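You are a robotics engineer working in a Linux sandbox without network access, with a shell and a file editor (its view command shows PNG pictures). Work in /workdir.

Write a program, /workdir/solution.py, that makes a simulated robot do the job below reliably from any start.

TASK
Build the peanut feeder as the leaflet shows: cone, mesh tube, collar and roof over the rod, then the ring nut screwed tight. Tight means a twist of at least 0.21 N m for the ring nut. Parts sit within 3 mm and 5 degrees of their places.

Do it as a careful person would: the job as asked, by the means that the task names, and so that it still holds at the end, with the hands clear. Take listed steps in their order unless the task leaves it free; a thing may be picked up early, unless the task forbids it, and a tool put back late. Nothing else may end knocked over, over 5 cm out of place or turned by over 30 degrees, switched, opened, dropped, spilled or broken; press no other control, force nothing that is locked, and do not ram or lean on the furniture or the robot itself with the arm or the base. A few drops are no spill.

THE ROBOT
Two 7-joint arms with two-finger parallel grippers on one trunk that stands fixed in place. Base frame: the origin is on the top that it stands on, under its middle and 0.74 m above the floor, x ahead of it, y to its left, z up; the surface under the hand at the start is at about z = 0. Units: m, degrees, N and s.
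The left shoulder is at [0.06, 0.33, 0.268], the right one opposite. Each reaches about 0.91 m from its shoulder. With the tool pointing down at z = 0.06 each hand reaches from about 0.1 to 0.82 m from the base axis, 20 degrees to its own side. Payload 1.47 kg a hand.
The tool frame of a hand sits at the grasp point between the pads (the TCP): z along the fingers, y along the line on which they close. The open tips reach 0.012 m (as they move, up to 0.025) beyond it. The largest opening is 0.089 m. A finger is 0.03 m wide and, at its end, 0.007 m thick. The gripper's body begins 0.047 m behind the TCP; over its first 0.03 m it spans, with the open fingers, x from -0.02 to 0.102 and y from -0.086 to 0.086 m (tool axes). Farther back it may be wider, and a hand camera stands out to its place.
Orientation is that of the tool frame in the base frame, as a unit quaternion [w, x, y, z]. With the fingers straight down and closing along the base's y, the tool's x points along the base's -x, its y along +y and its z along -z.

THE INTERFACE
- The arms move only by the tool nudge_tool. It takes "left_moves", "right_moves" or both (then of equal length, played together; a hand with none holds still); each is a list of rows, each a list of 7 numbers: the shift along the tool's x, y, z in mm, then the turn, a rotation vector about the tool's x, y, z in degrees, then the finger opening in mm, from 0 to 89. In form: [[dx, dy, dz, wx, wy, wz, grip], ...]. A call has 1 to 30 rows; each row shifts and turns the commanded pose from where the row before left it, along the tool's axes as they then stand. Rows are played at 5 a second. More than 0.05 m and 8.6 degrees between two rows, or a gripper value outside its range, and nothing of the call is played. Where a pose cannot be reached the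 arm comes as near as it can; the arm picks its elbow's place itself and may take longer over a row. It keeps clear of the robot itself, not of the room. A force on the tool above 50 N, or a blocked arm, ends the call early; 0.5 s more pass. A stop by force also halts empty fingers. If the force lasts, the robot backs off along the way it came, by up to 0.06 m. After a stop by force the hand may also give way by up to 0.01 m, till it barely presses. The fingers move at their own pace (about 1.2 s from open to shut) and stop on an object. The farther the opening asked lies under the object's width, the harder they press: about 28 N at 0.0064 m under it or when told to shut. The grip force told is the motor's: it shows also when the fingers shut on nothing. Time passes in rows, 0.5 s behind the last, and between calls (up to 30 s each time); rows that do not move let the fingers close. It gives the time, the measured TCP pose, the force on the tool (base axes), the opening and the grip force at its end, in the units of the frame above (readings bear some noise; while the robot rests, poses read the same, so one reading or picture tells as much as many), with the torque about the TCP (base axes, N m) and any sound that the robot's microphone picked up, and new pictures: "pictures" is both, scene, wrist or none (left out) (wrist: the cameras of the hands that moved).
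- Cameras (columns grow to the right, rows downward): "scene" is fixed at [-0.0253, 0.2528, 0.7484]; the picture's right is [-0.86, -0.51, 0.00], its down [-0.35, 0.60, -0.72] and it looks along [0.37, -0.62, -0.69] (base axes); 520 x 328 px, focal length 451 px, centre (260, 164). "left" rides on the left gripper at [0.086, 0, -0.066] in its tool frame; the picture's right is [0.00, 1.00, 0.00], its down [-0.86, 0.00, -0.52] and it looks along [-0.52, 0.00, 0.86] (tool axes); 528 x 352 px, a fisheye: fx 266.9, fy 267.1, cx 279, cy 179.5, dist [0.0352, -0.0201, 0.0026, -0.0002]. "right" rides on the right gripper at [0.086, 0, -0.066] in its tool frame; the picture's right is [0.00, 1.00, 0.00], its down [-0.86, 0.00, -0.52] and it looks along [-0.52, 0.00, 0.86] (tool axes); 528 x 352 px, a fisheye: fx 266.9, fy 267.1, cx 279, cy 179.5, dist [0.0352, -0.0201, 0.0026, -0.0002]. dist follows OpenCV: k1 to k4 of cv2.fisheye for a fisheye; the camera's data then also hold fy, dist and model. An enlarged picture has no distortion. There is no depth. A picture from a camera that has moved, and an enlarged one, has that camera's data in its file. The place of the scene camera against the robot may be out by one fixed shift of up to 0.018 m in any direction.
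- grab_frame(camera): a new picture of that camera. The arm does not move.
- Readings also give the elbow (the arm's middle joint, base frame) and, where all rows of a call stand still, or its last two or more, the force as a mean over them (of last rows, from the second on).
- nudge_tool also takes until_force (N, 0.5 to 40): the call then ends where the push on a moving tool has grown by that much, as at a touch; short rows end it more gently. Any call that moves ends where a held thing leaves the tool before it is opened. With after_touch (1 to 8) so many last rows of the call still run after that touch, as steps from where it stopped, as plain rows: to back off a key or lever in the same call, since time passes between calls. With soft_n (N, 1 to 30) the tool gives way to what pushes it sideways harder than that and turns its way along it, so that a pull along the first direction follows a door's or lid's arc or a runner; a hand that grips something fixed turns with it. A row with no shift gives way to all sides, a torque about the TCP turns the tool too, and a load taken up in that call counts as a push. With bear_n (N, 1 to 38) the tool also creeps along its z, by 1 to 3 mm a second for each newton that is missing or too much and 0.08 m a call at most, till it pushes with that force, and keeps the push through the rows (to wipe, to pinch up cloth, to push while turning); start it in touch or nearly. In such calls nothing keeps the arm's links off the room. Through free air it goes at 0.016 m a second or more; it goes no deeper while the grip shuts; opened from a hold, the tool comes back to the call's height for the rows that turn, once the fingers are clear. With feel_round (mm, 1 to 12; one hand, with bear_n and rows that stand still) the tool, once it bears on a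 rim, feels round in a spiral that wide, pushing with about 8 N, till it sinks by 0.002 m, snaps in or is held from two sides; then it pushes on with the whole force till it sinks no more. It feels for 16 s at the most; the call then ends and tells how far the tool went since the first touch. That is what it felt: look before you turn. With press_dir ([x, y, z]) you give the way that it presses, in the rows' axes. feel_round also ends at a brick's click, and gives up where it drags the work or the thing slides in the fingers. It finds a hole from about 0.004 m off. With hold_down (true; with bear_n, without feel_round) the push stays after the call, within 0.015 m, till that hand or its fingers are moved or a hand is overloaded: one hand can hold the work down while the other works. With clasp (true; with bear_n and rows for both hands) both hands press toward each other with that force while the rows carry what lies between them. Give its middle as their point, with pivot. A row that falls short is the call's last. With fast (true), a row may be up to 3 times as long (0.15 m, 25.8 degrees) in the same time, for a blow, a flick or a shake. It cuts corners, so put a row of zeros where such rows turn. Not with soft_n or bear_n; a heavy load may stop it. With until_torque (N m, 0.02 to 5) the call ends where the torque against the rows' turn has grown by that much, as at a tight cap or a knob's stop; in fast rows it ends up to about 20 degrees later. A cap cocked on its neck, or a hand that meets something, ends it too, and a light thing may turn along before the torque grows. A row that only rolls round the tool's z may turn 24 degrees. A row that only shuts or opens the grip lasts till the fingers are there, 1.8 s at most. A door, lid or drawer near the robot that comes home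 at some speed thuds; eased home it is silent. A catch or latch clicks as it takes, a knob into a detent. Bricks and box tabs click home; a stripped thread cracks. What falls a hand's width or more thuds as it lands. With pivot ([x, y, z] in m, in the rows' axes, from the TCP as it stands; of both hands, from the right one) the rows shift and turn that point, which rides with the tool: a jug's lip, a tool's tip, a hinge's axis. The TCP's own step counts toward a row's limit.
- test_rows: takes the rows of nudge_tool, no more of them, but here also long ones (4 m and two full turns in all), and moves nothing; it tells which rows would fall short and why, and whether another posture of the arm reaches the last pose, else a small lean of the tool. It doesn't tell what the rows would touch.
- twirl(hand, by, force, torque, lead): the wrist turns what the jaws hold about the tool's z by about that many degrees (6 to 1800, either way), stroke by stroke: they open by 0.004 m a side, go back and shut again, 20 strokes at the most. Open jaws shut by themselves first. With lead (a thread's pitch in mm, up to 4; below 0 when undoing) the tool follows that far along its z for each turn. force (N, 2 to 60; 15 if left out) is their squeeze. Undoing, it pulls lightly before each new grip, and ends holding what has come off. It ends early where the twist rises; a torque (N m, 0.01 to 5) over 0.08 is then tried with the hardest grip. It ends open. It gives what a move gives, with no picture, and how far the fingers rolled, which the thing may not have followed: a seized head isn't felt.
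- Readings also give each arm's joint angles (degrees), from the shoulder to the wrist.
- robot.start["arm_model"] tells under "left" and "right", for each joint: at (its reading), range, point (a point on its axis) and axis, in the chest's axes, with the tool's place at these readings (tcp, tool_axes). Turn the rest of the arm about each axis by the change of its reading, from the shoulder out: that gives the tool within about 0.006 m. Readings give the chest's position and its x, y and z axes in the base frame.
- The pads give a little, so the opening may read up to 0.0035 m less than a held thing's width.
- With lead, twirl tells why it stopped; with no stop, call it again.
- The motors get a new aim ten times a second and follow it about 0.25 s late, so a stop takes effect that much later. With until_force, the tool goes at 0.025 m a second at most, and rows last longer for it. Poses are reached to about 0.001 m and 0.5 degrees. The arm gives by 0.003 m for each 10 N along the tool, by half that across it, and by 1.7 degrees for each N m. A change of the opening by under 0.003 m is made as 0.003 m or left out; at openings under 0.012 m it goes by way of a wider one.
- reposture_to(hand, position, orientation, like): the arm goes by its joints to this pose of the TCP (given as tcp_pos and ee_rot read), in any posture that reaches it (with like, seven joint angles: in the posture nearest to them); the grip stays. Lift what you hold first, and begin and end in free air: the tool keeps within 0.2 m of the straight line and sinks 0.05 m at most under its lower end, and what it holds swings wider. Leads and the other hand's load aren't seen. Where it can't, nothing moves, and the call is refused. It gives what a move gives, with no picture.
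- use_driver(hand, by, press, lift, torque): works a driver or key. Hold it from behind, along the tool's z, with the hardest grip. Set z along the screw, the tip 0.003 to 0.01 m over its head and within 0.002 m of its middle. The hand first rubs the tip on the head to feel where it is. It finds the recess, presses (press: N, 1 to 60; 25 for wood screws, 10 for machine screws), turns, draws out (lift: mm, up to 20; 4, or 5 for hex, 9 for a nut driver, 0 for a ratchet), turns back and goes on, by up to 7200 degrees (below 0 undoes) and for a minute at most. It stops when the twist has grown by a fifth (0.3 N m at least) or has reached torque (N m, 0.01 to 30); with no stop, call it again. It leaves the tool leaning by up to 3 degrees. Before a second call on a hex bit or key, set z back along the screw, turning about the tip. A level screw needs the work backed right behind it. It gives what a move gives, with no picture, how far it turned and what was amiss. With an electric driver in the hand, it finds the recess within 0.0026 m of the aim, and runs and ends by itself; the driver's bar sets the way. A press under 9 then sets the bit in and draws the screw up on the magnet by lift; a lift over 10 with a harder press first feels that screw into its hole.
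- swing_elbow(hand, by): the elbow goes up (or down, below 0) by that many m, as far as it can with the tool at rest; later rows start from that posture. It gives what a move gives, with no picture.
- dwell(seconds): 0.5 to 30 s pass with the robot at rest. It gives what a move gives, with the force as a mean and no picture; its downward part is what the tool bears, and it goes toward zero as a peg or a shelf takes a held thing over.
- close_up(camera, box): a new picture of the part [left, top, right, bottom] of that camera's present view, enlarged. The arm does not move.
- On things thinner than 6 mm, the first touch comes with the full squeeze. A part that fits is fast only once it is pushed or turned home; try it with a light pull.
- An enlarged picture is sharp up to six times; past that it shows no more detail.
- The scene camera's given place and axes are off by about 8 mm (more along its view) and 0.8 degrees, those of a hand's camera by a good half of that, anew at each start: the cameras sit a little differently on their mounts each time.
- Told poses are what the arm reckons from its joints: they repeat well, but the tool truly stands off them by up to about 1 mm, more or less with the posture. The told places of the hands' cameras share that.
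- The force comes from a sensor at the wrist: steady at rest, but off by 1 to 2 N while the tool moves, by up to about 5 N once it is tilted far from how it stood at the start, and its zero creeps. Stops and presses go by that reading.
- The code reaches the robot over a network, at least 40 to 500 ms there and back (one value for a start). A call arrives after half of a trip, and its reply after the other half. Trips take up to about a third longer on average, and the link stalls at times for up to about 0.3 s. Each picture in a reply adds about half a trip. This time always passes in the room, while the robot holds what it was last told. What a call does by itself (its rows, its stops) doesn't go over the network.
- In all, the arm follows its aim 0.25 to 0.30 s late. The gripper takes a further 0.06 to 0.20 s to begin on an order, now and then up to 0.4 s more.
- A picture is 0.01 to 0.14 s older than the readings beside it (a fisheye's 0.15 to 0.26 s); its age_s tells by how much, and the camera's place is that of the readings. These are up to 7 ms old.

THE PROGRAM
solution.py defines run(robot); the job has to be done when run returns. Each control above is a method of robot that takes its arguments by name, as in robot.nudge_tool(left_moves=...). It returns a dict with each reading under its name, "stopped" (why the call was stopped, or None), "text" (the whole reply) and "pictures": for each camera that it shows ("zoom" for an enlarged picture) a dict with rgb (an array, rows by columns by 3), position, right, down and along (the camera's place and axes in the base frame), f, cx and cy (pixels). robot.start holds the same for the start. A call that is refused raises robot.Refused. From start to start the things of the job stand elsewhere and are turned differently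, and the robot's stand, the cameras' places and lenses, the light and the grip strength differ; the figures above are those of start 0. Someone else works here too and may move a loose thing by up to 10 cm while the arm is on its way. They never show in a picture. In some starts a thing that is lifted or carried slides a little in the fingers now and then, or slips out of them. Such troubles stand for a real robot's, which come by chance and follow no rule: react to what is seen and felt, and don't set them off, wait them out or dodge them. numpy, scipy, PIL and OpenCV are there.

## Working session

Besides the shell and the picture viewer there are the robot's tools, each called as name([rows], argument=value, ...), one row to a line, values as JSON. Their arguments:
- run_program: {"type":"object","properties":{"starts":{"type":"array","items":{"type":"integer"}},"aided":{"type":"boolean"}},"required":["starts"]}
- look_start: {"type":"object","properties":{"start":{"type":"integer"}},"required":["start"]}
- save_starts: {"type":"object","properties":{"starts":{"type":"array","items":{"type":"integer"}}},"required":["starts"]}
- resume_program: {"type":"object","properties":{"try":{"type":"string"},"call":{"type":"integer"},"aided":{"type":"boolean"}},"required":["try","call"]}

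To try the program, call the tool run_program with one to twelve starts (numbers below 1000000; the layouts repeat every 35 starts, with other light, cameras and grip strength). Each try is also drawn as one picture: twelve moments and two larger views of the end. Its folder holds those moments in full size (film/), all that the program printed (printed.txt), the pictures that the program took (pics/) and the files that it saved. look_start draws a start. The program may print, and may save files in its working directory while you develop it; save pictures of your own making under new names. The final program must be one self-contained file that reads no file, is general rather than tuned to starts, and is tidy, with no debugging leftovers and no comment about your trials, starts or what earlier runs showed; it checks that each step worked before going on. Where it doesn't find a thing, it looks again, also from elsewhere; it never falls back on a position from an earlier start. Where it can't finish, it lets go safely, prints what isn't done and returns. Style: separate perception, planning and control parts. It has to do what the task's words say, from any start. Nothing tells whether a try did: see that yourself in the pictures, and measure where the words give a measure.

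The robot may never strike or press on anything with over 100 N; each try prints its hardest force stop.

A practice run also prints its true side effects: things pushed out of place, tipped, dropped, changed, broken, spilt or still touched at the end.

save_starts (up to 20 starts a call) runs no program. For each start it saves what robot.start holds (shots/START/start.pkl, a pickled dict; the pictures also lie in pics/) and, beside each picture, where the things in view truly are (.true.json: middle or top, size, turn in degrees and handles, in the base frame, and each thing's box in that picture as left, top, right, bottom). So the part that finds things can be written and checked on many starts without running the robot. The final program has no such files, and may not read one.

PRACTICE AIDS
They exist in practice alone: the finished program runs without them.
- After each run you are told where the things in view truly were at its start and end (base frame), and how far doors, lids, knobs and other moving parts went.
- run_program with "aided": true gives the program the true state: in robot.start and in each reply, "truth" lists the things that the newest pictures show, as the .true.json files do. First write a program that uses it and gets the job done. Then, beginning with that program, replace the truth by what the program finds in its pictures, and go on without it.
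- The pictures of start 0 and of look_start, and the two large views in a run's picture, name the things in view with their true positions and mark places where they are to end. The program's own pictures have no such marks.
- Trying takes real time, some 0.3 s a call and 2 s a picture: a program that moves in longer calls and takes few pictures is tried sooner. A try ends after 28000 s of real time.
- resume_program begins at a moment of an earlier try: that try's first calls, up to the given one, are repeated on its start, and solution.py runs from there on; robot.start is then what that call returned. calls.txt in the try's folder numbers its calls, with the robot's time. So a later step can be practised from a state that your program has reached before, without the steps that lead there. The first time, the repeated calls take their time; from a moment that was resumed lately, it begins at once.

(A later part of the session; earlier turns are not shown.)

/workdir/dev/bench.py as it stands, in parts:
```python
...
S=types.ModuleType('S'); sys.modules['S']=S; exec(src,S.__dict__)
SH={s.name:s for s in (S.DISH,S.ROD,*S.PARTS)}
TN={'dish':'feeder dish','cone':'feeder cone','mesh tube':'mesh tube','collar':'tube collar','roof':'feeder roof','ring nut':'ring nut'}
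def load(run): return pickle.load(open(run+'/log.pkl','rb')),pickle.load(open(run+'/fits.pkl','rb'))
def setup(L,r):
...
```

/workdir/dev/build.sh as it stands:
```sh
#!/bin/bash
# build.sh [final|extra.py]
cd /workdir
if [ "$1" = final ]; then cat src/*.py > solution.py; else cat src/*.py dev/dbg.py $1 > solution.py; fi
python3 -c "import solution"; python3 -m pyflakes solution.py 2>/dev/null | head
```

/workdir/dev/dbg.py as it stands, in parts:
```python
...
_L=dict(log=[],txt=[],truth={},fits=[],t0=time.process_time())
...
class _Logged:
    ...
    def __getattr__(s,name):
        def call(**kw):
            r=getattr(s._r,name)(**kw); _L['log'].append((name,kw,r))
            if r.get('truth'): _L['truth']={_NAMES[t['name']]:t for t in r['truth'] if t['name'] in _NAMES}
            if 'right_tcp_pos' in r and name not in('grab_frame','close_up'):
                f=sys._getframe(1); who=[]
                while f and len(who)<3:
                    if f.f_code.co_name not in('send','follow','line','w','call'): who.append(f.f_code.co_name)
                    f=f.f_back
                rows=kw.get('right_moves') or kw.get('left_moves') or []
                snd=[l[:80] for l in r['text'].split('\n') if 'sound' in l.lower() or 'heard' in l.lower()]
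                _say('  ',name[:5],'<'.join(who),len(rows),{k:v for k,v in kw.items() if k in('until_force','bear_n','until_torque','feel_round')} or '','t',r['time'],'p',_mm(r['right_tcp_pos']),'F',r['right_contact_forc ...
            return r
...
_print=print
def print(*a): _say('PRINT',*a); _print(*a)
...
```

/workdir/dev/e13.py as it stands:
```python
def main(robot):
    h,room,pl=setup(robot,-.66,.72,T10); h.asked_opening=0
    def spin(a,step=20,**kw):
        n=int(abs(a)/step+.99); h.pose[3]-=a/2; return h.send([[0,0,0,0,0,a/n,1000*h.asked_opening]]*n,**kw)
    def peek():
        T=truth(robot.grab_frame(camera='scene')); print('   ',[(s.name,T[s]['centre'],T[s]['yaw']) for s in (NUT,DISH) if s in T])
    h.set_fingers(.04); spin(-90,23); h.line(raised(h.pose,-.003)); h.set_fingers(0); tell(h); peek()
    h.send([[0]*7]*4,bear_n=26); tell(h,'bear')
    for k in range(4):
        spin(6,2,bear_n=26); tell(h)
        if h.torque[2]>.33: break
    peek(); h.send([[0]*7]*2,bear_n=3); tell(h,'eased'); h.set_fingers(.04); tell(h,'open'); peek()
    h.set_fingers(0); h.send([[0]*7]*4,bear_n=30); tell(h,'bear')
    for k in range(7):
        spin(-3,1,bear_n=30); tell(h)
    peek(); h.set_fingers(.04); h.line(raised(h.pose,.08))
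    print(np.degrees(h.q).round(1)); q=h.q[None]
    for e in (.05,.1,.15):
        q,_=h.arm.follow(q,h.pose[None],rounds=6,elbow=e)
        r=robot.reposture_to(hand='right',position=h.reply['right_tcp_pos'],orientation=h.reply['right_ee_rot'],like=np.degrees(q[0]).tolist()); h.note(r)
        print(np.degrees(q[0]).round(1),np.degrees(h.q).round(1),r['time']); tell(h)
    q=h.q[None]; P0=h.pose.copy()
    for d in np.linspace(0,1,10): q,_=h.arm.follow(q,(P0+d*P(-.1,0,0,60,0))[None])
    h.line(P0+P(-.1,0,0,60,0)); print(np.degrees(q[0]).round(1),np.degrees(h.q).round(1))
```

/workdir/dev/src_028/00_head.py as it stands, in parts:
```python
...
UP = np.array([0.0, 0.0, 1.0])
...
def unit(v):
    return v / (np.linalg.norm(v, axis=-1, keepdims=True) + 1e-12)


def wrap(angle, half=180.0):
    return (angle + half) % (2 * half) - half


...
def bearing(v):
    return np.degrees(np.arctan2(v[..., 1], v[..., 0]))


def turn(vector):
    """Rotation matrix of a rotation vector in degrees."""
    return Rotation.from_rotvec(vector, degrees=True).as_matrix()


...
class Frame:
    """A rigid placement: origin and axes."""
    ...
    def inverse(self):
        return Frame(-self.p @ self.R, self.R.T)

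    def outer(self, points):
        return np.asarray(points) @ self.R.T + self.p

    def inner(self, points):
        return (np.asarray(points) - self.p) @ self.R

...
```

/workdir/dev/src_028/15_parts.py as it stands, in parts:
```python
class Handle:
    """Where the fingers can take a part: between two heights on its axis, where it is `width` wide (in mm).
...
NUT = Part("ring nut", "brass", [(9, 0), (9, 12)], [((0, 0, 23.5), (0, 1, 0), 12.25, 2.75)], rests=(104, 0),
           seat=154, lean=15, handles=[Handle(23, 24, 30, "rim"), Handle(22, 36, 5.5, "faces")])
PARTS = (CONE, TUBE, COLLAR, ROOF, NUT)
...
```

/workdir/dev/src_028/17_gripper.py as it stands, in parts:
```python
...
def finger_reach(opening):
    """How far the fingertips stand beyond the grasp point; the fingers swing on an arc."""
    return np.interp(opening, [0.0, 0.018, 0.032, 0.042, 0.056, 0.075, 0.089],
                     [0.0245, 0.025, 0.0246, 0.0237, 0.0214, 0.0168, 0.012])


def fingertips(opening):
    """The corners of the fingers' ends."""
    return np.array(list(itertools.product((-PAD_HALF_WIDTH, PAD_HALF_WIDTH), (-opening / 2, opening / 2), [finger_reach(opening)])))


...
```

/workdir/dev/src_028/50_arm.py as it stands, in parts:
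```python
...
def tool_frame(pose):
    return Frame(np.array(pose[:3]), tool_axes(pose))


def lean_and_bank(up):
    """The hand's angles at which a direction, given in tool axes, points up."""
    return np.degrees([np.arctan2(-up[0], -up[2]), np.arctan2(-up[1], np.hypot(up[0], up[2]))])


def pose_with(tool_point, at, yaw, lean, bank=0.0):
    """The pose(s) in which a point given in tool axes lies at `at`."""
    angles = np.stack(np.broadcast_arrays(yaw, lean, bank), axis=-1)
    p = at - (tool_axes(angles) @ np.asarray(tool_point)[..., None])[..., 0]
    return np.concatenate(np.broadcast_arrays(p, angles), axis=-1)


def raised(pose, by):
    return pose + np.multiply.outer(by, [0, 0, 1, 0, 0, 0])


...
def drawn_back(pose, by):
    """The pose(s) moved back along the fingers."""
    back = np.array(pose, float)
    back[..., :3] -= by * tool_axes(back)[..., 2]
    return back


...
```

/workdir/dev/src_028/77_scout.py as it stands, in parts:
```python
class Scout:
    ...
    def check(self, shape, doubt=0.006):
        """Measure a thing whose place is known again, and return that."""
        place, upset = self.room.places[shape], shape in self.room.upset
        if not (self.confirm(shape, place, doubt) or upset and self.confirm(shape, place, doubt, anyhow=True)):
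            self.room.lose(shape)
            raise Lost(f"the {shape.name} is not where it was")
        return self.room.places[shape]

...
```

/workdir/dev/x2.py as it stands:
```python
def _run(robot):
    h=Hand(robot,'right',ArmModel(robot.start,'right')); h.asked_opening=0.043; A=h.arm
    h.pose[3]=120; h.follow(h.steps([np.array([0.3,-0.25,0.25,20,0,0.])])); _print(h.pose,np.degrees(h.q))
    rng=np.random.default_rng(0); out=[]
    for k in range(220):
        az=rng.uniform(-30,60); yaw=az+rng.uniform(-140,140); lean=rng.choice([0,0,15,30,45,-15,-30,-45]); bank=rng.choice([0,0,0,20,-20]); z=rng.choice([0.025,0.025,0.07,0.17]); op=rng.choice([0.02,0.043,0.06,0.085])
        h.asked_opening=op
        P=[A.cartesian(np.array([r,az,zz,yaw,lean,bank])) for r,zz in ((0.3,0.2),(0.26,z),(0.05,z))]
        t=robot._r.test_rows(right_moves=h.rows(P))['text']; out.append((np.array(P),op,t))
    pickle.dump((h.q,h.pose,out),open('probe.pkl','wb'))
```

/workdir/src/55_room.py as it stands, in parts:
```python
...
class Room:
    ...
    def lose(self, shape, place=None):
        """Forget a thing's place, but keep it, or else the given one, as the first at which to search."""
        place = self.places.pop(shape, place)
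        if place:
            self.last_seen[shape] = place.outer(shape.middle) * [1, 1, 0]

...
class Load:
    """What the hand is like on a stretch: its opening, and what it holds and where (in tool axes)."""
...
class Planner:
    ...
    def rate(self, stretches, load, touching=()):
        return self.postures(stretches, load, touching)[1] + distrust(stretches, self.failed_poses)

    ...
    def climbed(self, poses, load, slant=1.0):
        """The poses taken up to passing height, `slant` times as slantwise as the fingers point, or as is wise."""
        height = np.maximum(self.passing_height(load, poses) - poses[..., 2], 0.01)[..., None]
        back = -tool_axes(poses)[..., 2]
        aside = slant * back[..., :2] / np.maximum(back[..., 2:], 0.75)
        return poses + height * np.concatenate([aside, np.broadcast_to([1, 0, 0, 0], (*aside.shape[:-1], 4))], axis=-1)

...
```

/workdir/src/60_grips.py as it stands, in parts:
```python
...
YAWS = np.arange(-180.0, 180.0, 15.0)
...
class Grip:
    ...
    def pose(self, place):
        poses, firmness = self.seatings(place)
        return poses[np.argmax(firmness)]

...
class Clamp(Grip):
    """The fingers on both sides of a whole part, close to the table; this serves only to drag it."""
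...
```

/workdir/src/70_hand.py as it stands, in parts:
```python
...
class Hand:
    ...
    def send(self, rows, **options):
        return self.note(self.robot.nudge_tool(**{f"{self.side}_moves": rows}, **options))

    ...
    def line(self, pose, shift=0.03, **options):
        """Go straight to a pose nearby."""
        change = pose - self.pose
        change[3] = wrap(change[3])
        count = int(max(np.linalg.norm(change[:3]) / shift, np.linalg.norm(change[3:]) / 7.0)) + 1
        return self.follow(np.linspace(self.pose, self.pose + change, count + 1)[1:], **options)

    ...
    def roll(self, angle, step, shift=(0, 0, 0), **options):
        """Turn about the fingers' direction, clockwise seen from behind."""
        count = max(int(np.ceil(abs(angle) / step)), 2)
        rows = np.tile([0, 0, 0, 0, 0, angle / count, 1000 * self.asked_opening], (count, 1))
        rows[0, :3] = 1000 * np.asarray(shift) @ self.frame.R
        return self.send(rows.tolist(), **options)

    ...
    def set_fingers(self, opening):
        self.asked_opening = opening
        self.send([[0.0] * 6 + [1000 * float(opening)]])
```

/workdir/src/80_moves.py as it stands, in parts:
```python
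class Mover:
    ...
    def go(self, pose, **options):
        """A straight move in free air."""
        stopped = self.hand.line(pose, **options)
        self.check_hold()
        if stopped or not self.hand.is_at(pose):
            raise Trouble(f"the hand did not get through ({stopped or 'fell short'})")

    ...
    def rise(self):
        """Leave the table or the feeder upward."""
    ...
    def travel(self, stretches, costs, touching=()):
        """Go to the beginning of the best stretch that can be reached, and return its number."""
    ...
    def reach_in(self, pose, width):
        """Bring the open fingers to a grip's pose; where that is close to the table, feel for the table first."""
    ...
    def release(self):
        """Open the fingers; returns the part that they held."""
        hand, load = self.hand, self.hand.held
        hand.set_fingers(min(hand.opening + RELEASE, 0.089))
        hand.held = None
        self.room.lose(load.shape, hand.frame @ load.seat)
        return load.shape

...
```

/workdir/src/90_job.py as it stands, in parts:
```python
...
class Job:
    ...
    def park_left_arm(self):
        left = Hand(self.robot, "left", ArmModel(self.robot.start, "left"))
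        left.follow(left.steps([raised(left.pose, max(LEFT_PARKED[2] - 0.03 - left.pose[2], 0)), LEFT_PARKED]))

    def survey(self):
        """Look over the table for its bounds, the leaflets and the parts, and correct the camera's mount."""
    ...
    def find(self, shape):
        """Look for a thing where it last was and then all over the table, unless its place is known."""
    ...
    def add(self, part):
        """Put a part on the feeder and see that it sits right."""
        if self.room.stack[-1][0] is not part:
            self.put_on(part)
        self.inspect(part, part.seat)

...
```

```bash
cd /workdir/dev && cat > t_nutstat.py <<'E'
from bench import *
import glob,re
from scipy.spatial.transform import Rotation
rows=[]
for run in sorted(glob.glob('/workdir/runs/0[2-9]*'))[:]:
    try: L=pickle.load(open(run+'/log.pkl','rb'))
    except Exception: continue
    last=None
    for i,(n,kw,r) in enumerate(L):
        t=[x for x in r.get('truth',[]) if x['name']=='ring nut']
        if n=='nudge_tool' and 'right_moves' in kw and len(kw['right_moves'])==1 and not any(kw['right_moves'][0]) and last and r['right_tcp_pos'][2]<.04 and np.linalg.norm(np.subtract(r['right_tcp_pos'],last['centre']))<.04:
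            j=i-1
            while 'right_tcp_pos' not in L[j][2]: j-=1
            b=L[j][2]
            if 0.04<b['right_grip_width']<0.046 and last['tilt']>90:
                F=S.Frame(np.array(b['right_tcp_pos']),Rotation.from_quat(np.roll(b['right_ee_rot'],-1)).as_matrix())
                R=S.turn([0,0,last['yaw']])@S.turn([last['tilt'],0,0]); c=np.array(last['centre'])+R[:,2]*.004; c[2]=.0057
                loc=F.inner(c); lean,bank=S.lean_and_bank(F.R[2]); toward=-F.R[:,2]@S.unit(R[:,2]*[1,1,0])
                lost=None
                for k in range(i+1,min(i+40,len(L))):
                    m=L[k][1].get('right_moves')
                    if m and m[-1][6]>0: break
                    if 'right_grip_width' in L[k][2] and L[k][2]['right_grip_width']<.02: lost=k-i; break
                print(run[-11:],i,'lean %3.0f %s bank %.1f'%(lean,'ring' if toward>0 else 'foot',bank),'tilt',last['tilt'],'x %5.1f y %4.1f depth %.1f'%(1000*loc[0],1000*loc[1],1000*(S.finger_reach(.03)-loc[2])),'yawerr %.0f'%S.wrap(S.bearing(F.R[:,1])-last['yaw'],90),'w %.1f Fz %.1f'%(1000*r['right_grip_width'],r['right_contact_force'][2]-b['right_contact_force'][2]),'lost %s'%lost if lost else '')
        if t: last=t[0]
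E
python3 t_nutstat.py
```

```text
/020_start0 194 lean  15 ring bank 0.0 tilt 104 x   7.2 y -0.9 depth 3.9 yawerr -3 w 30.0 Fz 0.7 
/022_start0 143 lean  15 ring bank 0.0 tilt 104 x   7.5 y  0.3 depth 3.8 yawerr -0 w 30.0 Fz 0.8 
/022_start2 145 lean  -8 foot bank 0.1 tilt 104 x  -1.3 y -0.7 depth 3.5 yawerr 0 w 30.0 Fz 0.9 
/022_start5 145 lean  25 ring bank -0.2 tilt 104 x  11.1 y -0.1 depth 4.1 yawerr 0 w 30.0 Fz 0.7 
/023_start6 140 lean -25 foot bank 0.1 tilt 104 x  -9.9 y  0.9 depth 3.8 yawerr -0 w 29.9 Fz 0.5 
/023_start6 157 lean  15 ring bank 0.1 tilt 104 x   7.8 y  0.3 depth 3.6 yawerr -2 w 29.9 Fz 0.5 
/023_start7 154 lean -25 foot bank -0.2 tilt 104 x -10.2 y  1.2 depth 3.9 yawerr 1 w 30.0 Fz 1.5 lost 2
/023_start7 180 lean -45 foot bank -0.4 tilt 104 x  -6.8 y  0.2 depth -0.5 yawerr 3 w 30.0 Fz 0.3 lost 1
/023_start9 160 lean  -8 foot bank -0.0 tilt 104 x  -2.7 y -0.4 depth 3.3 yawerr -0 w 30.0 Fz 0.8 
/024_start4 149 lean  15 ring bank 0.3 tilt 104 x   8.3 y  0.0 depth 3.1 yawerr -0 w 30.0 Fz 0.3 
/024_start7 139 lean -25 foot bank -0.0 tilt 104 x  -9.3 y  0.8 depth 3.2 yawerr 1 w 30.0 Fz 0.4 lost 2
/024_start7 154 lean  15 foot bank 0.3 tilt 104 x   1.3 y -0.3 depth 2.2 yawerr 1 w 30.0 Fz 0.3 lost 1
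/024_start7 169 lean  15 foot bank 0.2 tilt 104 x   1.0 y -0.1 depth 2.1 yawerr 0 w 30.0 Fz 1.4 
/025_start1 137 lean  15 ring bank -0.1 tilt 104 x   8.3 y  1.1 depth 3.6 yawerr -1 w 30.1 Fz 0.9 
/025_start1 202 lean  15 ring bank -0.2 tilt 104 x   8.3 y  1.7 depth 4.3 yawerr -1 w 29.6 Fz 1.2 
025_start10 130 lean   0 ring bank -0.2 tilt 104 x   0.2 y  0.1 depth 5.2 yawerr 0 w 30.0 Fz 0.1 
025_start12 150 lean  25 foot bank -0.2 tilt 104 x   8.4 y  0.6 depth 2.8 yawerr 1 w 30.0 Fz 0.4 
025_start12 169 lean   0 ring bank -0.1 tilt 104 x   0.4 y  0.4 depth 6.1 yawerr -1 w 29.5 Fz 0.3 
025_start22 177 lean  15 ring bank 0.1 tilt 104 x   7.7 y  1.1 depth 3.3 yawerr -1 w 29.9 Fz 0.6 
/025_start3 145 lean   0 foot bank 0.1 tilt 104 x  -2.3 y  0.7 depth 5.8 yawerr 1 w 30.0 Fz 0.7 
/025_start3 179 lean  15 ring bank -0.1 tilt 104 x   9.7 y  0.6 depth 4.6 yawerr 1 w 30.0 Fz 0.3 lost 1
/025_start3 193 lean  -8 ring bank -0.2 tilt 104 x -14.9 y -2.7 depth 6.1 yawerr 1 w 30.0 Fz 0.3 
/025_start3 220 lean  -8 ring bank -0.0 tilt 104 x -13.5 y -0.9 depth 6.5 yawerr 1 w 30.0 Fz 0.8 lost 1
/025_start3 234 lean -15 foot bank -0.1 tilt 96 x  -6.3 y  0.6 depth 4.7 yawerr -1 w 5.6 Fz 1.0 
027_start17 132 lean  15 ring bank 0.1 tilt 104 x   6.6 y  1.1 depth 3.1 yawerr -0 w 30.0 Fz 0.4 
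027_start19 132 lean  35 ring bank -0.2 tilt 104 x  10.8 y  1.2 depth 3.3 yawerr 1 w 30.1 Fz 0.5 
027_start27 148 lean  15 foot bank -0.1 tilt 104 x   7.6 y -0.3 depth 3.4 yawerr -0 w 30.0 Fz 0.5 
027_start27 168 lean  -8 foot bank -0.1 tilt 104 x  -5.7 y  0.7 depth 4.2 yawerr -0 w 29.6 Fz 0.8 
/027_start3 275 lean  15 foot bank -0.2 tilt 104 x   7.8 y  0.8 depth 3.6 yawerr 1 w 30.0 Fz 0.3 lost 1
/027_start3 291 lean  15 foot bank -0.3 tilt 104 x   7.1 y -1.7 depth 4.5 yawerr 1 w 30.0 Fz 0.4 
/027_start3 310 lean   8 ring bank -0.0 tilt 104 x   8.4 y  0.1 depth 5.8 yawerr 1 w 29.5 Fz 0.5 lost 1
/027_start3 344 lean   8 ring bank 0.1 tilt 104 x   7.8 y -0.3 depth 5.5 yawerr 0 w 30.0 Fz 0.5 
/027_start8 181 lean  15 ring bank -0.5 tilt 104 x   8.4 y -0.3 depth 4.0 yawerr -0 w 30.0 Fz 0.3 
028_start12 152 lean  25 foot bank 0.1 tilt 104 x   9.6 y  1.4 depth 3.7 yawerr 1 w 30.0 Fz 0.9 
028_start12 171 lean   0 ring bank -0.1 tilt 104 x   1.2 y  0.4 depth 5.9 yawerr 1 w 29.5 Fz 1.3 lost 1
028_start12 186 lean  -0 foot bank -0.3 tilt 104 x   0.7 y  0.4 depth 6.1 yawerr 1 w 29.5 Fz 0.2 
028_start34 187 lean  25 ring bank -0.4 tilt 104 x  10.2 y -0.3 depth 3.5 yawerr -1 w 30.1 Fz 0.4 
/032_start1 148 lean  15 ring bank -0.1 tilt 104 x   9.4 y  1.6 depth 4.0 yawerr -1 w 30.1 Fz 1.3 
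032_start14 180 lean  15 ring bank -0.1 tilt 104 x   8.2 y  0.3 depth 4.0 yawerr -0 w 30.1 Fz 1.1 
032_start22 421 lean  25 ring bank -0.1 tilt 104 x   7.7 y  0.5 depth 2.6 yawerr -0 w 16.7 Fz 3.6 
032_start22 437 lean -45 ring bank 0.1 tilt 104 x  -9.6 y  0.3 depth 1.8 yawerr 1 w 5.5 Fz 2.3 
032_start22 452 lean  35 ring bank -0.1 tilt 104 x   9.3 y  0.3 depth 2.6 yawerr -0 w 5.5 Fz 2.2 
032_start22 468 lean -45 ring bank -0.0 tilt 104 x  -9.4 y  0.0 depth 1.6 yawerr 1 w 5.5 Fz 0.7 
032_start22 484 lean  45 foot bank -0.3 tilt 104 x   3.1 y  0.6 depth -4.2 yawerr -0 w 5.5 Fz 3.2 
032_start22 505 lean  25 foot bank -0.1 tilt 104 x   0.4 y  1.8 depth -1.0 yawerr 0 w 29.9 Fz 0.3 lost 2
032_start27 151 lean  15 foot bank -0.1 tilt 104 x   7.8 y -0.1 depth 3.5 yawerr 0 w 30.0 Fz 0.1 
032_start27 172 lean  -8 foot bank -0.0 tilt 104 x  -3.8 y  1.0 depth 4.1 yawerr -1 w 29.6 Fz 0.7 
032_start29 161 lean  45 ring bank 0.2 tilt 104 x  10.5 y  0.2 depth 2.9 yawerr -0 w 5.6 Fz 2.5 
032_start29 182 lean -60 foot bank -0.4 tilt 104 x  -7.5 y  0.3 depth -3.1 yawerr 0 w 28.8 Fz 4.0 lost 1
032_start29 204 lean  25 ring bank 0.0 tilt 104 x   8.5 y -0.5 depth 2.8 yawerr -1 w 16.8 Fz 2.6 
032_start29 234 lean  25 ring bank 0.0 tilt 104 x   8.9 y -0.2 depth 2.9 yawerr 0 w 30.0 Fz 0.6 lost 21
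032_start34 165 lean  -8 foot bank 0.3 tilt 104 x  -5.8 y  1.1 depth 4.3 yawerr 1 w 30.1 Fz 1.7 
```

```bash
cd /workdir && cat > dev/x3.py <<'E'
def _run(robot):
    job=Job(robot); job.park_left_arm(); job.survey(); mv,h,room,pl=job.mover,job.hand,job.room,job.mover.planner
    for p in PARTS: job.find(p)
    def shift():
        job.find(NUT); place=room.places[NUT]; whole=Handle(0,0,49)
        best=[]
        for yaw in YAWS:
            g=Clamp(NUT,whole,yaw,30); po=g.pose(place); near=drawn_back(po,.05); best.append((g,np.array([pl.climbed(near,Load(.069)),near,po])))
        st=np.array([b[1] for b in best]); h.asked_opening=.069; mv.rise()
        c=pl.rate(st,Load(.069),[NUT])+np.abs(wrap(YAWS-bearing(place.R[:,0]),90))/10
        k=mv.travel(st,c,[NUT]); mv.go(st[k,1]); mv.reach_in(st[k,2],.04); h.set_fingers(0); room.upset.add(NUT)
        h.held=Load(h.opening,NUT,h.frame.inverse()@place); e=h.pose.copy(); e[:2]+=np.array([.33,-.2])-place.p[:2]; e[2]+=.002; room.lose(NUT)
        h.line(e,shift=.01); mv.release(); mv.rise()
    shift()
    trials=[(l,x,d) for l,x in((15,8),(15,12.3),(25,12.3),(45,12.3),(0,0),(35,12.3),(25,14.5),(45,14.5)) for d in (4.7,3.7,2.7,1.7)]
    dead=set()
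    for lean,x,d in trials:
        if (lean,x) in dead: continue
        try:
            job.find(NUT); place=room.places[NUT]
            def pose_for(place,side,sg):
                return pose_with([sg*x/1000,0,finger_reach(.03)-d/1000],place.outer(.0235*UP),bearing(place.R[:,0])+side,sg*lean)
            opts=[(s,sg) for s in(-90,90) for sg in(1,-1)]; P=np.array([pose_for(place,*o) for o in opts]); near=drawn_back(P,.05)
            st=np.stack([pl.climbed(near,Load(.043)),near,P],1); h.asked_opening=.043
            if h.pose[2]<.1 and np.abs(wrap(P[:,3:]-h.pose[3:])).max(1).min()<20: k=np.abs(wrap(P[:,3:]-h.pose[3:])).max(1).argmin()
            else: k=mv.travel(st,pl.rate(st,Load(.043),[NUT]),[NUT])
            mv.go(st[k,1]); place=job.scout.check(NUT); po=pose_for(place,*opts[k])
            low=tool_frame(po).outer(fingertips(.03))[:,2].min()
            if low<0: po=raised(po,-low)
            mv.go(drawn_back(po,.02)); h.line(po,shift=.005); h.line(po); f0=h.force
            loc=h.frame.inner(place.outer(.0235*UP)); h.set_fingers(0); w=h.opening; fz=h.force[2]-f0[2]
            t=_L['truth'].get(NUT)
            _print(lean,x,d,'low %.1f'%(1000*low),opts[k],'x %.1f y %.1f depth %.1f'%(1000*loc[0],1000*loc[1],1000*(finger_reach(.03)-loc[2])),'w %.1f Fz %.1f'%(1000*w,fz),t['tilt'],t['yaw'])
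            h.set_fingers(.043); h.line(drawn_back(h.pose,.05))
            if w<.028: dead.add((lean,x)); room.lose(NUT); mv.rise()
        except Trouble as e: _print('trouble',e); room.lose(NUT)
E
bash dev/build.sh dev/x3.py
```

```text
(no output)
```

run_program(starts=[29], aided=true)

```text
start 29: the program ran to its end; ended at 377 s after 186 calls; force stops 0; side effects: none; picture: runs/033_start29/film.png
truly, at the start (base frame, m): feeder dish middle [0.433, -0.102, 0.079], turned -100.0 degrees; feeder cone middle [0.214, 0.003, 0.017], turned -72.0 degrees; mesh tube middle [0.473, 0.037, 0.055], turned 86.0 degrees; tube collar middle [0.218, -0.108, 0.012], turned -107.0 degrees; feeder roof middle [0.335, -0.314, 0.018], turned 81.0 degrees; ring nut middle [0.205, -0.309, 0.007], turned -150.0 degrees; peanut feeder leaflet middle [0.638, -0.144, 0.133], turned -91.0 degrees
truly, at the end (base frame, m): feeder dish middle [0.433, -0.102, 0.079], turned -100.0 degrees; feeder cone middle [0.214, 0.003, 0.017], turned -72.0 degrees; mesh tube middle [0.473, 0.037, 0.055], turned 86.0 degrees; tube collar middle [0.243, -0.158, 0.012], turned -107.0 degrees; feeder roof middle [0.335, -0.314, 0.018], turned 81.0 degrees; ring nut middle [0.295, -0.192, 0.02], turned 138.0 degrees; peanut feeder leaflet middle [0.638, -0.144, 0.133], turned -91.0 degrees; bending pin middle [0.315, 0.558, 0.028], turned -90.0 degrees; bending jig leaflet middle [0.639, 0.45, 0.133], turned -90.0 degrees; brass roller middle [0.385, 0.586, 0.028], turned -90.0 degrees; brass roller middle [0.45, 0.586, 0.028], turned -90.0 degrees; bending pin middle [0.315, 0.608, 0.028], turned -90.0 degrees
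15 8 4.7 low 1.9 (90, -1) x -7.8 y -0.0 depth 4.4 w 16.4 Fz 2.5 91 -155.0
15 12.3 4.7 low 3.0 (90, -1) x -12.7 y 0.3 depth 5.4 w 16.8 Fz 1.7 84 -136.0
25 12.3 4.7 low 2.6 (-90, 1) x 12.6 y -0.4 depth 5.0 w 16.8 Fz 2.3 76 -124.0
45 12.3 4.7 low 3.5 (90, -1) x -11.4 y 0.6 depth 4.4 w 5.6 Fz 1.6 74 -59.0
0 0 4.7 low 10.8 (90, -1) x 3.7 y 1.0 depth 9.6 w 18.0 Fz 0.5 5 21.0
35 12.3 4.7 low 18.6 (90, 1) x 12.8 y -0.2 depth 4.9 w 30.0 Fz 0.3 0 20.0
35 12.3 3.7 low 19.5 (90, 1) x 12.1 y -0.4 depth 4.6 w 30.0 Fz 0.5 0 20.0
35 12.3 2.7 low 20.3 (90, 1) x 13.0 y -0.2 depth 3.2 w 28.4 Fz 4.6 0 20.0
35 12.3 1.7 low 21.0 (90, 1) x 12.0 y 0.5 depth 2.1 w 28.0 Fz 3.7 0 20.0
25 14.5 4.7 low 19.4 (90, 1) x 14.2 y -0.7 depth 4.8 w 30.0 Fz 0.6 0 20.0
25 14.5 3.7 low 20.4 (90, 1) x 14.0 y -0.8 depth 3.4 w 0.0 Fz 0.2 0 53.0
45 14.5 4.7 low 20.1 (90, -1) x -13.7 y -0.2 depth 4.0 w 5.6 Fz 3.8 2 138.0
```

```bash
cd /workdir && wc -l src/* && cat src/60_grips.py
```

```text
   100 src/00_head.py
   111 src/10_shapes.py
    63 src/15_parts.py
    44 src/17_gripper.py
   108 src/20_camera.py
   197 src/30_fit.py
    78 src/35_table.py
    99 src/40_search.py
   164 src/50_arm.py
   302 src/55_room.py
   225 src/60_grips.py
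   110 src/70_hand.py
    40 src/75_eyes.py
   123 src/77_scout.py
   245 src/80_moves.py
   169 src/90_job.py
  2178 total


# ----------------------------------------------------------------------------------------------
# Planning: how to take a part and bring it to the rod
# ----------------------------------------------------------------------------------------------

YAWS = np.arange(-180.0, 180.0, 15.0)
LAST_STRETCH = 0.05
RELEASE = 0.016
CLEAR_OF_RING = 0.04
STROKE = 90.0
DETOUR = 12.0


@dataclass
class Grip:
    """The fingers on one of a part's handles, with the hand at a yaw and a lean."""
    part: Part
    handle: Handle
    yaw: float
    lean: float

    @property
    def opening(self):
        return self.handle.width + (0.013 if self.handle.kind == "rim" else 0.02)

    @property
    def detour(self):
        """What it costs if the part has to be laid down and taken again before it can go over the rod."""
        return DETOUR * (self.handle in self.part.spare)

    def caught(self, opening):
        """Whether fingers that have shut to this opening hold the handle; edges sink into the pads."""
        width = self.handle.width
        return max(width - 0.0055, 0.3 * width) < opening < width + 0.003

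    def angles(self, place):
        """The hand's angles, squared up to the part where that matters."""
        closing = self.handle.closing(place)
        return self.yaw + (0 if closing is None else wrap(bearing(closing) + 90 - self.yaw, 90)), self.lean, 0.0

    def seatings(self, place):
        """Poses for the shut fingers, and how well the handle lies on the pads in each.

        That is below 0 where the fingers would meet the table or the rest of the part, or close askew.
        """
        handle, tip, angles = self.handle, finger_reach(self.handle.width), self.angles(place)
        contacts = place.outer(np.outer(np.linspace(*handle.span, 5), UP))
        across, depth = np.meshgrid(np.arange(-0.016, 0.0161, 0.001), np.arange(0, 0.0145, 0.0005))
        poses = pose_with(np.column_stack([across.ravel(), 0 * across.ravel(), tip - depth.ravel()]), contacts[2], *angles)
        R = tool_axes(angles)
        edges = [(x, 0) for x in np.linspace(-1, 1, 13)] + [(x, back) for x in (-1, 1) for back in (0.004, 0.01, 0.018)]
        outline = poses[:, None, :3] + np.array([(PAD_HALF_WIDTH * x, handle.width / 2 + 0.001, tip - back) for x, back in edges]) @ R.T
        closing = handle.closing(place)
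        clear = (outline[..., 2].min(axis=1) > 0.0004) & (closing is None or abs(closing[2]) < 0.25)
        clear &= self.part.distance(place.inner(outline)).min(axis=1) > 0.0009
        local = (contacts - poses[:, None, :3]) @ R
        margins = np.minimum(0.6 * (PAD_HALF_WIDTH - np.abs(local[..., 0])), tip - local[..., 2])
        return poses, np.where(clear, np.sqrt(np.clip(margins / 0.009, 0, 1)).mean(axis=1) - np.abs(across.ravel()) - depth.ravel(), -1)

    def pose(self, place):
        poses, firmness = self.seatings(place)
        return poses[np.argmax(firmness)]

    def firmness(self, place):
        return self.seatings(place)[1].max()

    def squared(self, seat):
        """The part's place in tool axes once the pads have pushed its handle into line."""
        axis, held_at = unit(seat.R[:, 2] * [1, 0, 1]), self.handle.span.mean() * UP
        R = turn(np.degrees(np.cross(seat.R[:, 2], axis))) @ seat.R
        return Frame(seat.outer(held_at) * [1, 0, 1] - R @ held_at, R)


class Pinch(Grip):
    """The fingers on both faces of an overturned roof, at the highest point of its rim."""

    def seatings(self, place):
        (r1, z1), (r0, z0) = self.part.profile[1:3]
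        spoke = unit((place.R.T @ heading(self.yaw + 90) if place.on_end else place.R[2]) * [1, 1, 0])
        rim, outward = place.outer(r1 * spoke + z1 / 2 * UP), place.R @ ((r1 - r0) * spoke + (z1 - z0) * UP)
        yaw = self.yaw + wrap(bearing(outward) + 90 - self.yaw, 90)
        bank = np.clip(np.degrees(np.arctan2(outward @ heading(yaw - 90), outward[2])), -45, 45)
        return pose_with([0, 0, finger_reach(0) - 0.016], rim, yaw, 0.0, bank)[None], np.array([0.5])

    def squared(self, seat):
        return seat


class Clamp(Grip):
    """The fingers on both sides of a whole part, close to the table; this serves only to drag it."""
    detour = 1.5 * DETOUR

    def caught(self, opening):
        return opening > 0.003

    def seatings(self, place):
        skin = place.outer(self.part.skin())
        along = skin @ heading(self.yaw + 90)
        tips = fingertips(self.handle.width)
        lowest = [PAD_HALF_WIDTH * np.clip(self.lean / 45, -1, 1), 0, tips[0, 2]]
        pose = pose_with(lowest, skin[[along.argmin(), along.argmax()]].mean(axis=0), self.yaw, self.lean)
        pose = raised(pose, 0.0005 - tool_frame(pose).outer(fingertips(np.ptp(along)))[:, 2].min())
        return pose[None], np.array([0.5 if np.ptp(along) < self.handle.width else -1])

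    def squared(self, seat):
        return seat


def possible_grips(part, place):
    """Families of grips; in each the part sits about alike in the hand."""
    standing = place.tilt < 45
    leans = (-30, -15, 0, 10, 20, 28, 35, 42, 50) if standing else (-60, -52, -45, -35, -25, -15, -8, 0, 8, 15, 25, 35, 45)
    families = []
    for handle in part.handles + part.spare * (not standing):
        kind, own_leans = (Pinch, [0]) if handle.kind == "shell" else (Grip, leans)
        closing = handle.closing(place)
        if closing is None:
            families += [[kind(part, handle, yaw, lean) for yaw in YAWS] for lean in own_leans]
        else:
            families += [[kind(part, handle, bearing(closing) + side, lean)] for side in (-90, 90) for lean in own_leans]
    whole = Handle(0, 0, min(2000 * part.reach, 65))
    yaws = [yaw for yaw in YAWS if Clamp(part, whole, yaw, 0).firmness(place) > 0]
    return families + [[Clamp(part, whole, yaw, lean) for yaw in yaws] for lean in (0, 15, 30, 45, -15, -30, -45) if yaws]


def descents(planner, load, at, yaws, lean, bank):
    """Stretches that bring the held part's foot straight down to a point."""
    poses = pose_with(load.seat.p, at, yaws, lean, bank)
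    return np.stack([planner.climbed(raised(poses, 0.015), load, slant=0), poses], axis=1)


def threadings(planner, load):
    """Stretches that bring the held part upright down the rod to its seat, and their costs.

    With the camera hanging under the hand, the rod cannot be seen.
    """
    seat = planner.room.places[DISH].outer(load.shape.seat * UP)
    stretches = descents(planner, load, seat, YAWS, *load.upright)
    opened = Load(load.shape.handles[0].width + RELEASE, load.shape, load.seat)
    return stretches, planner.rate(stretches, opened, [DISH]) + DETOUR * (load.upright[0] > 65)


def turnings(load, grip):
    """The hand's leans and banks for laying a part down, with a cost for not laying it as it usually rests."""
    angles = np.array([(0, 0, a) if isinstance(grip, Pinch) else (0, a, 0) for a in range(-70, 71, 5)], float)
    ups = tool_axes(angles)[:, 2] @ load.seat.R
    usual = load.shape.lying(load.shape.rests[0], 0).R[2]
    costs = np.degrees(np.arccos(np.clip(np.maximum(ups @ usual, ups @ (usual * [1, -1, 1])), -1, 1))) / 12
    return angles[:, 1:], costs + (np.abs(angles).max(axis=1) / 50) ** 2


def grip_choices(planner, part):
    """Grips on a part with their approaches and costs; those that do not reach the rod cost `DETOUR` more."""
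    place, choices = planner.room.places[part], []
    for family in possible_grips(part, place):
        grip, firmness = family[0], family[0].firmness(place)
        if firmness < 0.25 or any(cost < grip.detour for *_, cost in choices):
            continue
        poses, hand = np.array([grip.pose(place) for grip in family]), Load(grip.opening)
        near = drawn_back(poses, LAST_STRETCH)
        stretches = np.stack([planner.climbed(near, hand), near, poses], axis=1)
        costs = planner.rate(stretches, hand, [part]) + 8 * max(0.7 - firmness, 0)
        load = Load(grip.opening, part, tool_frame(poses[0]).inverse() @ place)
        onward = max(DETOUR, grip.detour) + turnings(load, grip)[1].min()
        if costs.min() < BLOCKED and not grip.detour:
            onward = min(threadings(planner, load)[1].min(), onward)
        if place.tilt < 45:
            costs += abs(grip.lean - part.lean) / 12
        elif not grip.detour:
            costs += abs(abs(grip.lean) - part.lean) / 10
        choices += zip(family, stretches, costs + onward)
    if not choices:
        raise NoWay(f"the fingers find no hold on the {part.name}")
    grips, stretches, costs = zip(*choices)
    return grips, np.array(stretches), np.array(costs)


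def layings(planner, load, grip, near):
    """Stretches that set the held part down in a clearing, turned so that it is easy to take again."""
    shape, (tilts, tilt_costs) = load.shape, turnings(load, grip)
    stretches, costs = [], []
    for (clearing, cost), k in itertools.product(planner.room.clearings(planner.arm.foot, near, shape.reach),
                                                 np.argsort(tilt_costs)[:7:2]):
        rest = Frame(np.zeros(3), tool_axes([0, *tilts[k]]) @ load.seat.R)
        foot = -(rest.R @ shape.middle) * [1, 1, 0] - (shape.skin() @ rest.R[2]).min() * UP
        stretches.append(descents(planner, load, clearing + np.array([turn(yaw * UP) @ foot for yaw in YAWS]), YAWS, *tilts[k]))
        astray = wrap(bearing(rest.R[:, 2]) + YAWS - bearing(clearing - planner.arm.foot))
        costs.append(cost + tilt_costs[k] + (not rest.on_end) * np.abs(astray) / 30)
    stretches = np.concatenate(stretches)
    stretches = np.concatenate([stretches, drawn_back(stretches[:, 1:], 0.03)], axis=1)
    return stretches, np.concatenate(costs) + planner.rate(stretches, load)


def dragging(planner, q, start, load):
    """The pose to which a clamped part is best drawn along the table, toward a clearing."""
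    clearings, costs = zip(*planner.room.clearings(planner.arm.foot, start[:3], load.shape.reach))
    ends = raised(start, 0.001) + np.pad(0.08 * unit((clearings - start[:3])[:, :2]), ((0, 0), (0, 4)))
    ways = np.stack(np.broadcast_arrays(start, ends), axis=1)
    return ends[np.argmin(costs + tightness(planner.play(q, ways, load)[1]))]


def screwing_pose(feeder, yaw, foot_height):
    """The hand above the nut, its fingertips just clear of the nut's body."""
    return pose_with([0, 0, finger_reach(0.005)], feeder.outer((foot_height + NUT.profile[-1, 1] + 0.002) * UP), yaw, 0.0)


def strokes(planner):
    """Stretches that come down over the nut and turn through one stroke, and their costs."""
    poses = screwing_pose(planner.room.places[DISH], YAWS, NUT.seat)
    stretches = np.stack([raised(poses, 0.06), poses, yawed(poses, -STROKE)], axis=1)
    return stretches, planner.rate(stretches, Load(CLEAR_OF_RING), [DISH])


def viewpoints(planner, camera, load, point, yaw, lean, distance, above_axis):
    """Poses that show a point `above_axis` degrees up in the picture; they cost more the less they are as wished."""
    turns, leans, nearer = np.array(list(itertools.product(
        range(-180, 180, 20), (0, -12, 12, -25, 25, -45), (0, 0.06, -0.05, -0.1)))).T
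    ray = turn([above_axis, 0, 0])[:, 2]
    poses = pose_with(camera.outer(np.outer(distance - nearer, ray)), point, yaw + turns, lean + leans)
    too_low = np.maximum(planner.passing_height(load, poses) - poses[:, 2], 0)
    poses = raised(poses, too_low)[:, None]
    cramped = ramp(planner.arm.polar(poses)[:, 0, 0], 0.18, 0.05) + ramp(poses[:, 0, 0] - planner.arm.foot[0], 0.02, -0.1)
    costs = np.abs(turns) / 50 + np.abs(leans) / 15 + np.abs(nearer) * 8 + 3 * cramped + 60 * too_low
    return poses, costs + planner.rate(poses, load)
```

```bash
cd /workdir && cat src/90_job.py
```

```text
# ----------------------------------------------------------------------------------------------
# The job
# ----------------------------------------------------------------------------------------------

class Job:
    ATTEMPTS = 12

    def __init__(self, robot):
        self.robot = robot
        self.hand = Hand(robot, "right", ArmModel(robot.start, "right"))
        self.eyes = Eyes(robot, self.hand)
        self.room = Room(right_edge([self.eyes.first]), 0.6, [Leaflet(Frame(np.array([0.41, 0, 0])), 2.0)])
        self.scout = Scout(self.eyes, self.room)
        self.mover = Mover(self.hand, Planner(self.hand.arm, self.room), self.scout)
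        self.failures = 0

    def azimuth(self, point):
        return bearing(point - self.hand.arm.foot)

    def park_left_arm(self):
        left = Hand(self.robot, "left", ArmModel(self.robot.start, "left"))
        left.follow(left.steps([raised(left.pose, max(LEFT_PARKED[2] - 0.03 - left.pose[2], 0)), LEFT_PARKED]))

    def survey(self):
        """Look over the table for its bounds, the leaflets and the parts, and correct the camera's mount."""
        self.hand.asked_opening = IDLE_OPENING
        wall, pictures = self.room.right_wall, []
        for x, y, yaw in ((0.26, wall + 0.13, -90), (0.4, wall / 2 + 0.03, 0), (0.28, 0.0, 90)):
            self.mover.view(np.array([x, y, 0]), yaw, -31, 0.47, above_axis=5)
            pictures.append(self.scout.look())
        self.map_room(pictures)
        self.persist(self.calibrate, "measure the dish")
        for picture in pictures:
            picture.camera = picture.told @ self.eyes.mount
        self.map_room(pictures)

    def map_room(self, pictures):
        room = self.room
        room.bare = bare_table(pictures)
        room.right_wall, room.front_wall = right_edge(pictures) or room.right_wall, front_edge(room.bare)
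        room.leaflets = find_leaflets(pictures, room.front_wall)

    def calibrate(self):
        self.find(DISH)
        close_ups, places = [], []
        for side, lean in ((90, -30), (0, 0), (-90, 25)):
            self.mover.view_feeder(self.azimuth(self.room.places[DISH].p) + side, lean)
            places.append(self.scout.check(DISH, 0.014).p)
            close_ups.append(self.scout.close_ups[DISH])
        if not self.scout.calibrate(close_ups, places):
            raise Trouble("the views of the dish do not agree")

    def find(self, shape):
        """Look for a thing where it last was and then all over the table, unless its place is known."""
        points = [np.array([x, y, 0]) for x in (0.18, 0.42) for y in np.linspace(self.room.right_wall + 0.12, 0.08, 4)]
        if shape in self.room.last_seen:
            last = self.room.last_seen[shape]
            points = [last] + sorted(points, key=lambda point: np.linalg.norm(point - last))
        for side in (0, 80, -80):
            for point in points:
                if shape in self.room.places:
                    return
                try:
                    self.mover.view(point, self.azimuth(point) + side, 0, 0.38)
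                    self.scout.look()
                except NoWay:
                    continue
            if shape is not DISH:
                self.room.upset.add(shape)
        if shape not in self.room.places:
            raise GiveUp(f"the {shape.name} is nowhere to be seen")

    def persist(self, step, purpose):
        """Repeat a step till it reports no trouble."""
        for self.failures in range(self.ATTEMPTS):
            try:
                return step()
            except Trouble as trouble:
                print(f"Trying again to {purpose}: {trouble}.")
        raise GiveUp(f"could not {purpose}")

    def fetch(self, part):
        """Get a part into the hand, in a grip with which it can go over the rod."""
        for _ in range(5):
            self.find(part)
            self.mover.pick(part)
            if self.mover.reaches_rod():
                return
            self.mover.lay_aside()
        raise Trouble(f"no grip on the {part.name} reaches the rod")

    def inspect(self, part, height):
        """Look at a part on the feeder, from more than one side if need be; returns its place if it sits right."""
        self.find(DISH)
        for side in (0, 70, -140):
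            self.mover.view_feeder(self.hand.pose[3] + side, 10 if part is NUT else -5)
            place = self.scout.measure_on_feeder(part, height)
            if place:
                x, y, z = self.room.places[DISH].inner(place.outer(part.middle)) - part.middle
                if np.hypot(x, y) < 0.005 and -0.006 < z - height < 0.004 and place.tilt < 5:
                    return place
        self.room.stack.pop()
        if not place:
            raise Lost(f"the {part.name} does not show on the feeder")
        self.room.places[part] = place
        raise Trouble(f"the {part.name} sits askew")

    def add(self, part):
        """Put a part on the feeder and see that it sits right."""
        if self.room.stack[-1][0] is not part:
            self.put_on(part)
        self.inspect(part, part.seat)

    def put_on(self, part):
        """Bring a part over the rod; one that slipped from the fingers there may well be on it."""
        self.find(DISH)
        if self.hand.held and (self.failures % 2 == 0 or not self.mover.reaches_rod()):
            self.mover.lay_aside()
        try:
            if not self.hand.held:
                self.fetch(part)
            self.mover.thread()
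        except Trouble:
            if self.hand.held or part in self.room.places or not self.mover.at_rod(self.room.last_seen[part]):
                raise
        self.room.stack.append((part, part.seat))

    def tighten(self):
        """Screw the nut down and see that it has gone all the way; returns the twist reached."""
        if self.room.stack[-1][0] is not NUT:
            self.put_on(NUT)
        ring = self.inspect(NUT, NUT.seat - THREAD_LENGTH / 2)
        twist = self.mover.screw(ring)
        self.inspect(NUT, NUT.seat - THREAD_LENGTH)
        return twist

    def work(self, to_do):
        self.park_left_arm()
        self.survey()
        for part in PARTS:
            self.find(part)
        for part in PARTS:
            self.persist(lambda: self.add(part), to_do[0])
            to_do.pop(0)
        twist = self.persist(self.tighten, to_do[0])
        to_do.pop(0)
        print(f"The feeder is built; the nut was tightened with {twist:.2f} N m.")

    def leave(self):
        """Put down whatever is held and take the hand clear."""
        try:
            if self.hand.held:
                self.mover.lay_aside()
            self.mover.rise()
            self.hand.line(raised(self.hand.pose, 0.05))
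        except (Trouble, self.robot.Refused) as trouble:
            print(f"The hand could not leave as planned: {trouble}.")


def run(robot):
    job = Job(robot)
    to_do = [f"put on the {part.name}" for part in PARTS] + ["tighten the nut"]
    try:
        job.work(to_do)
    except Exception as reason:
        print(f"Stopped: {reason}. Not done: {', '.join(to_do)}.")
    job.leave()
```

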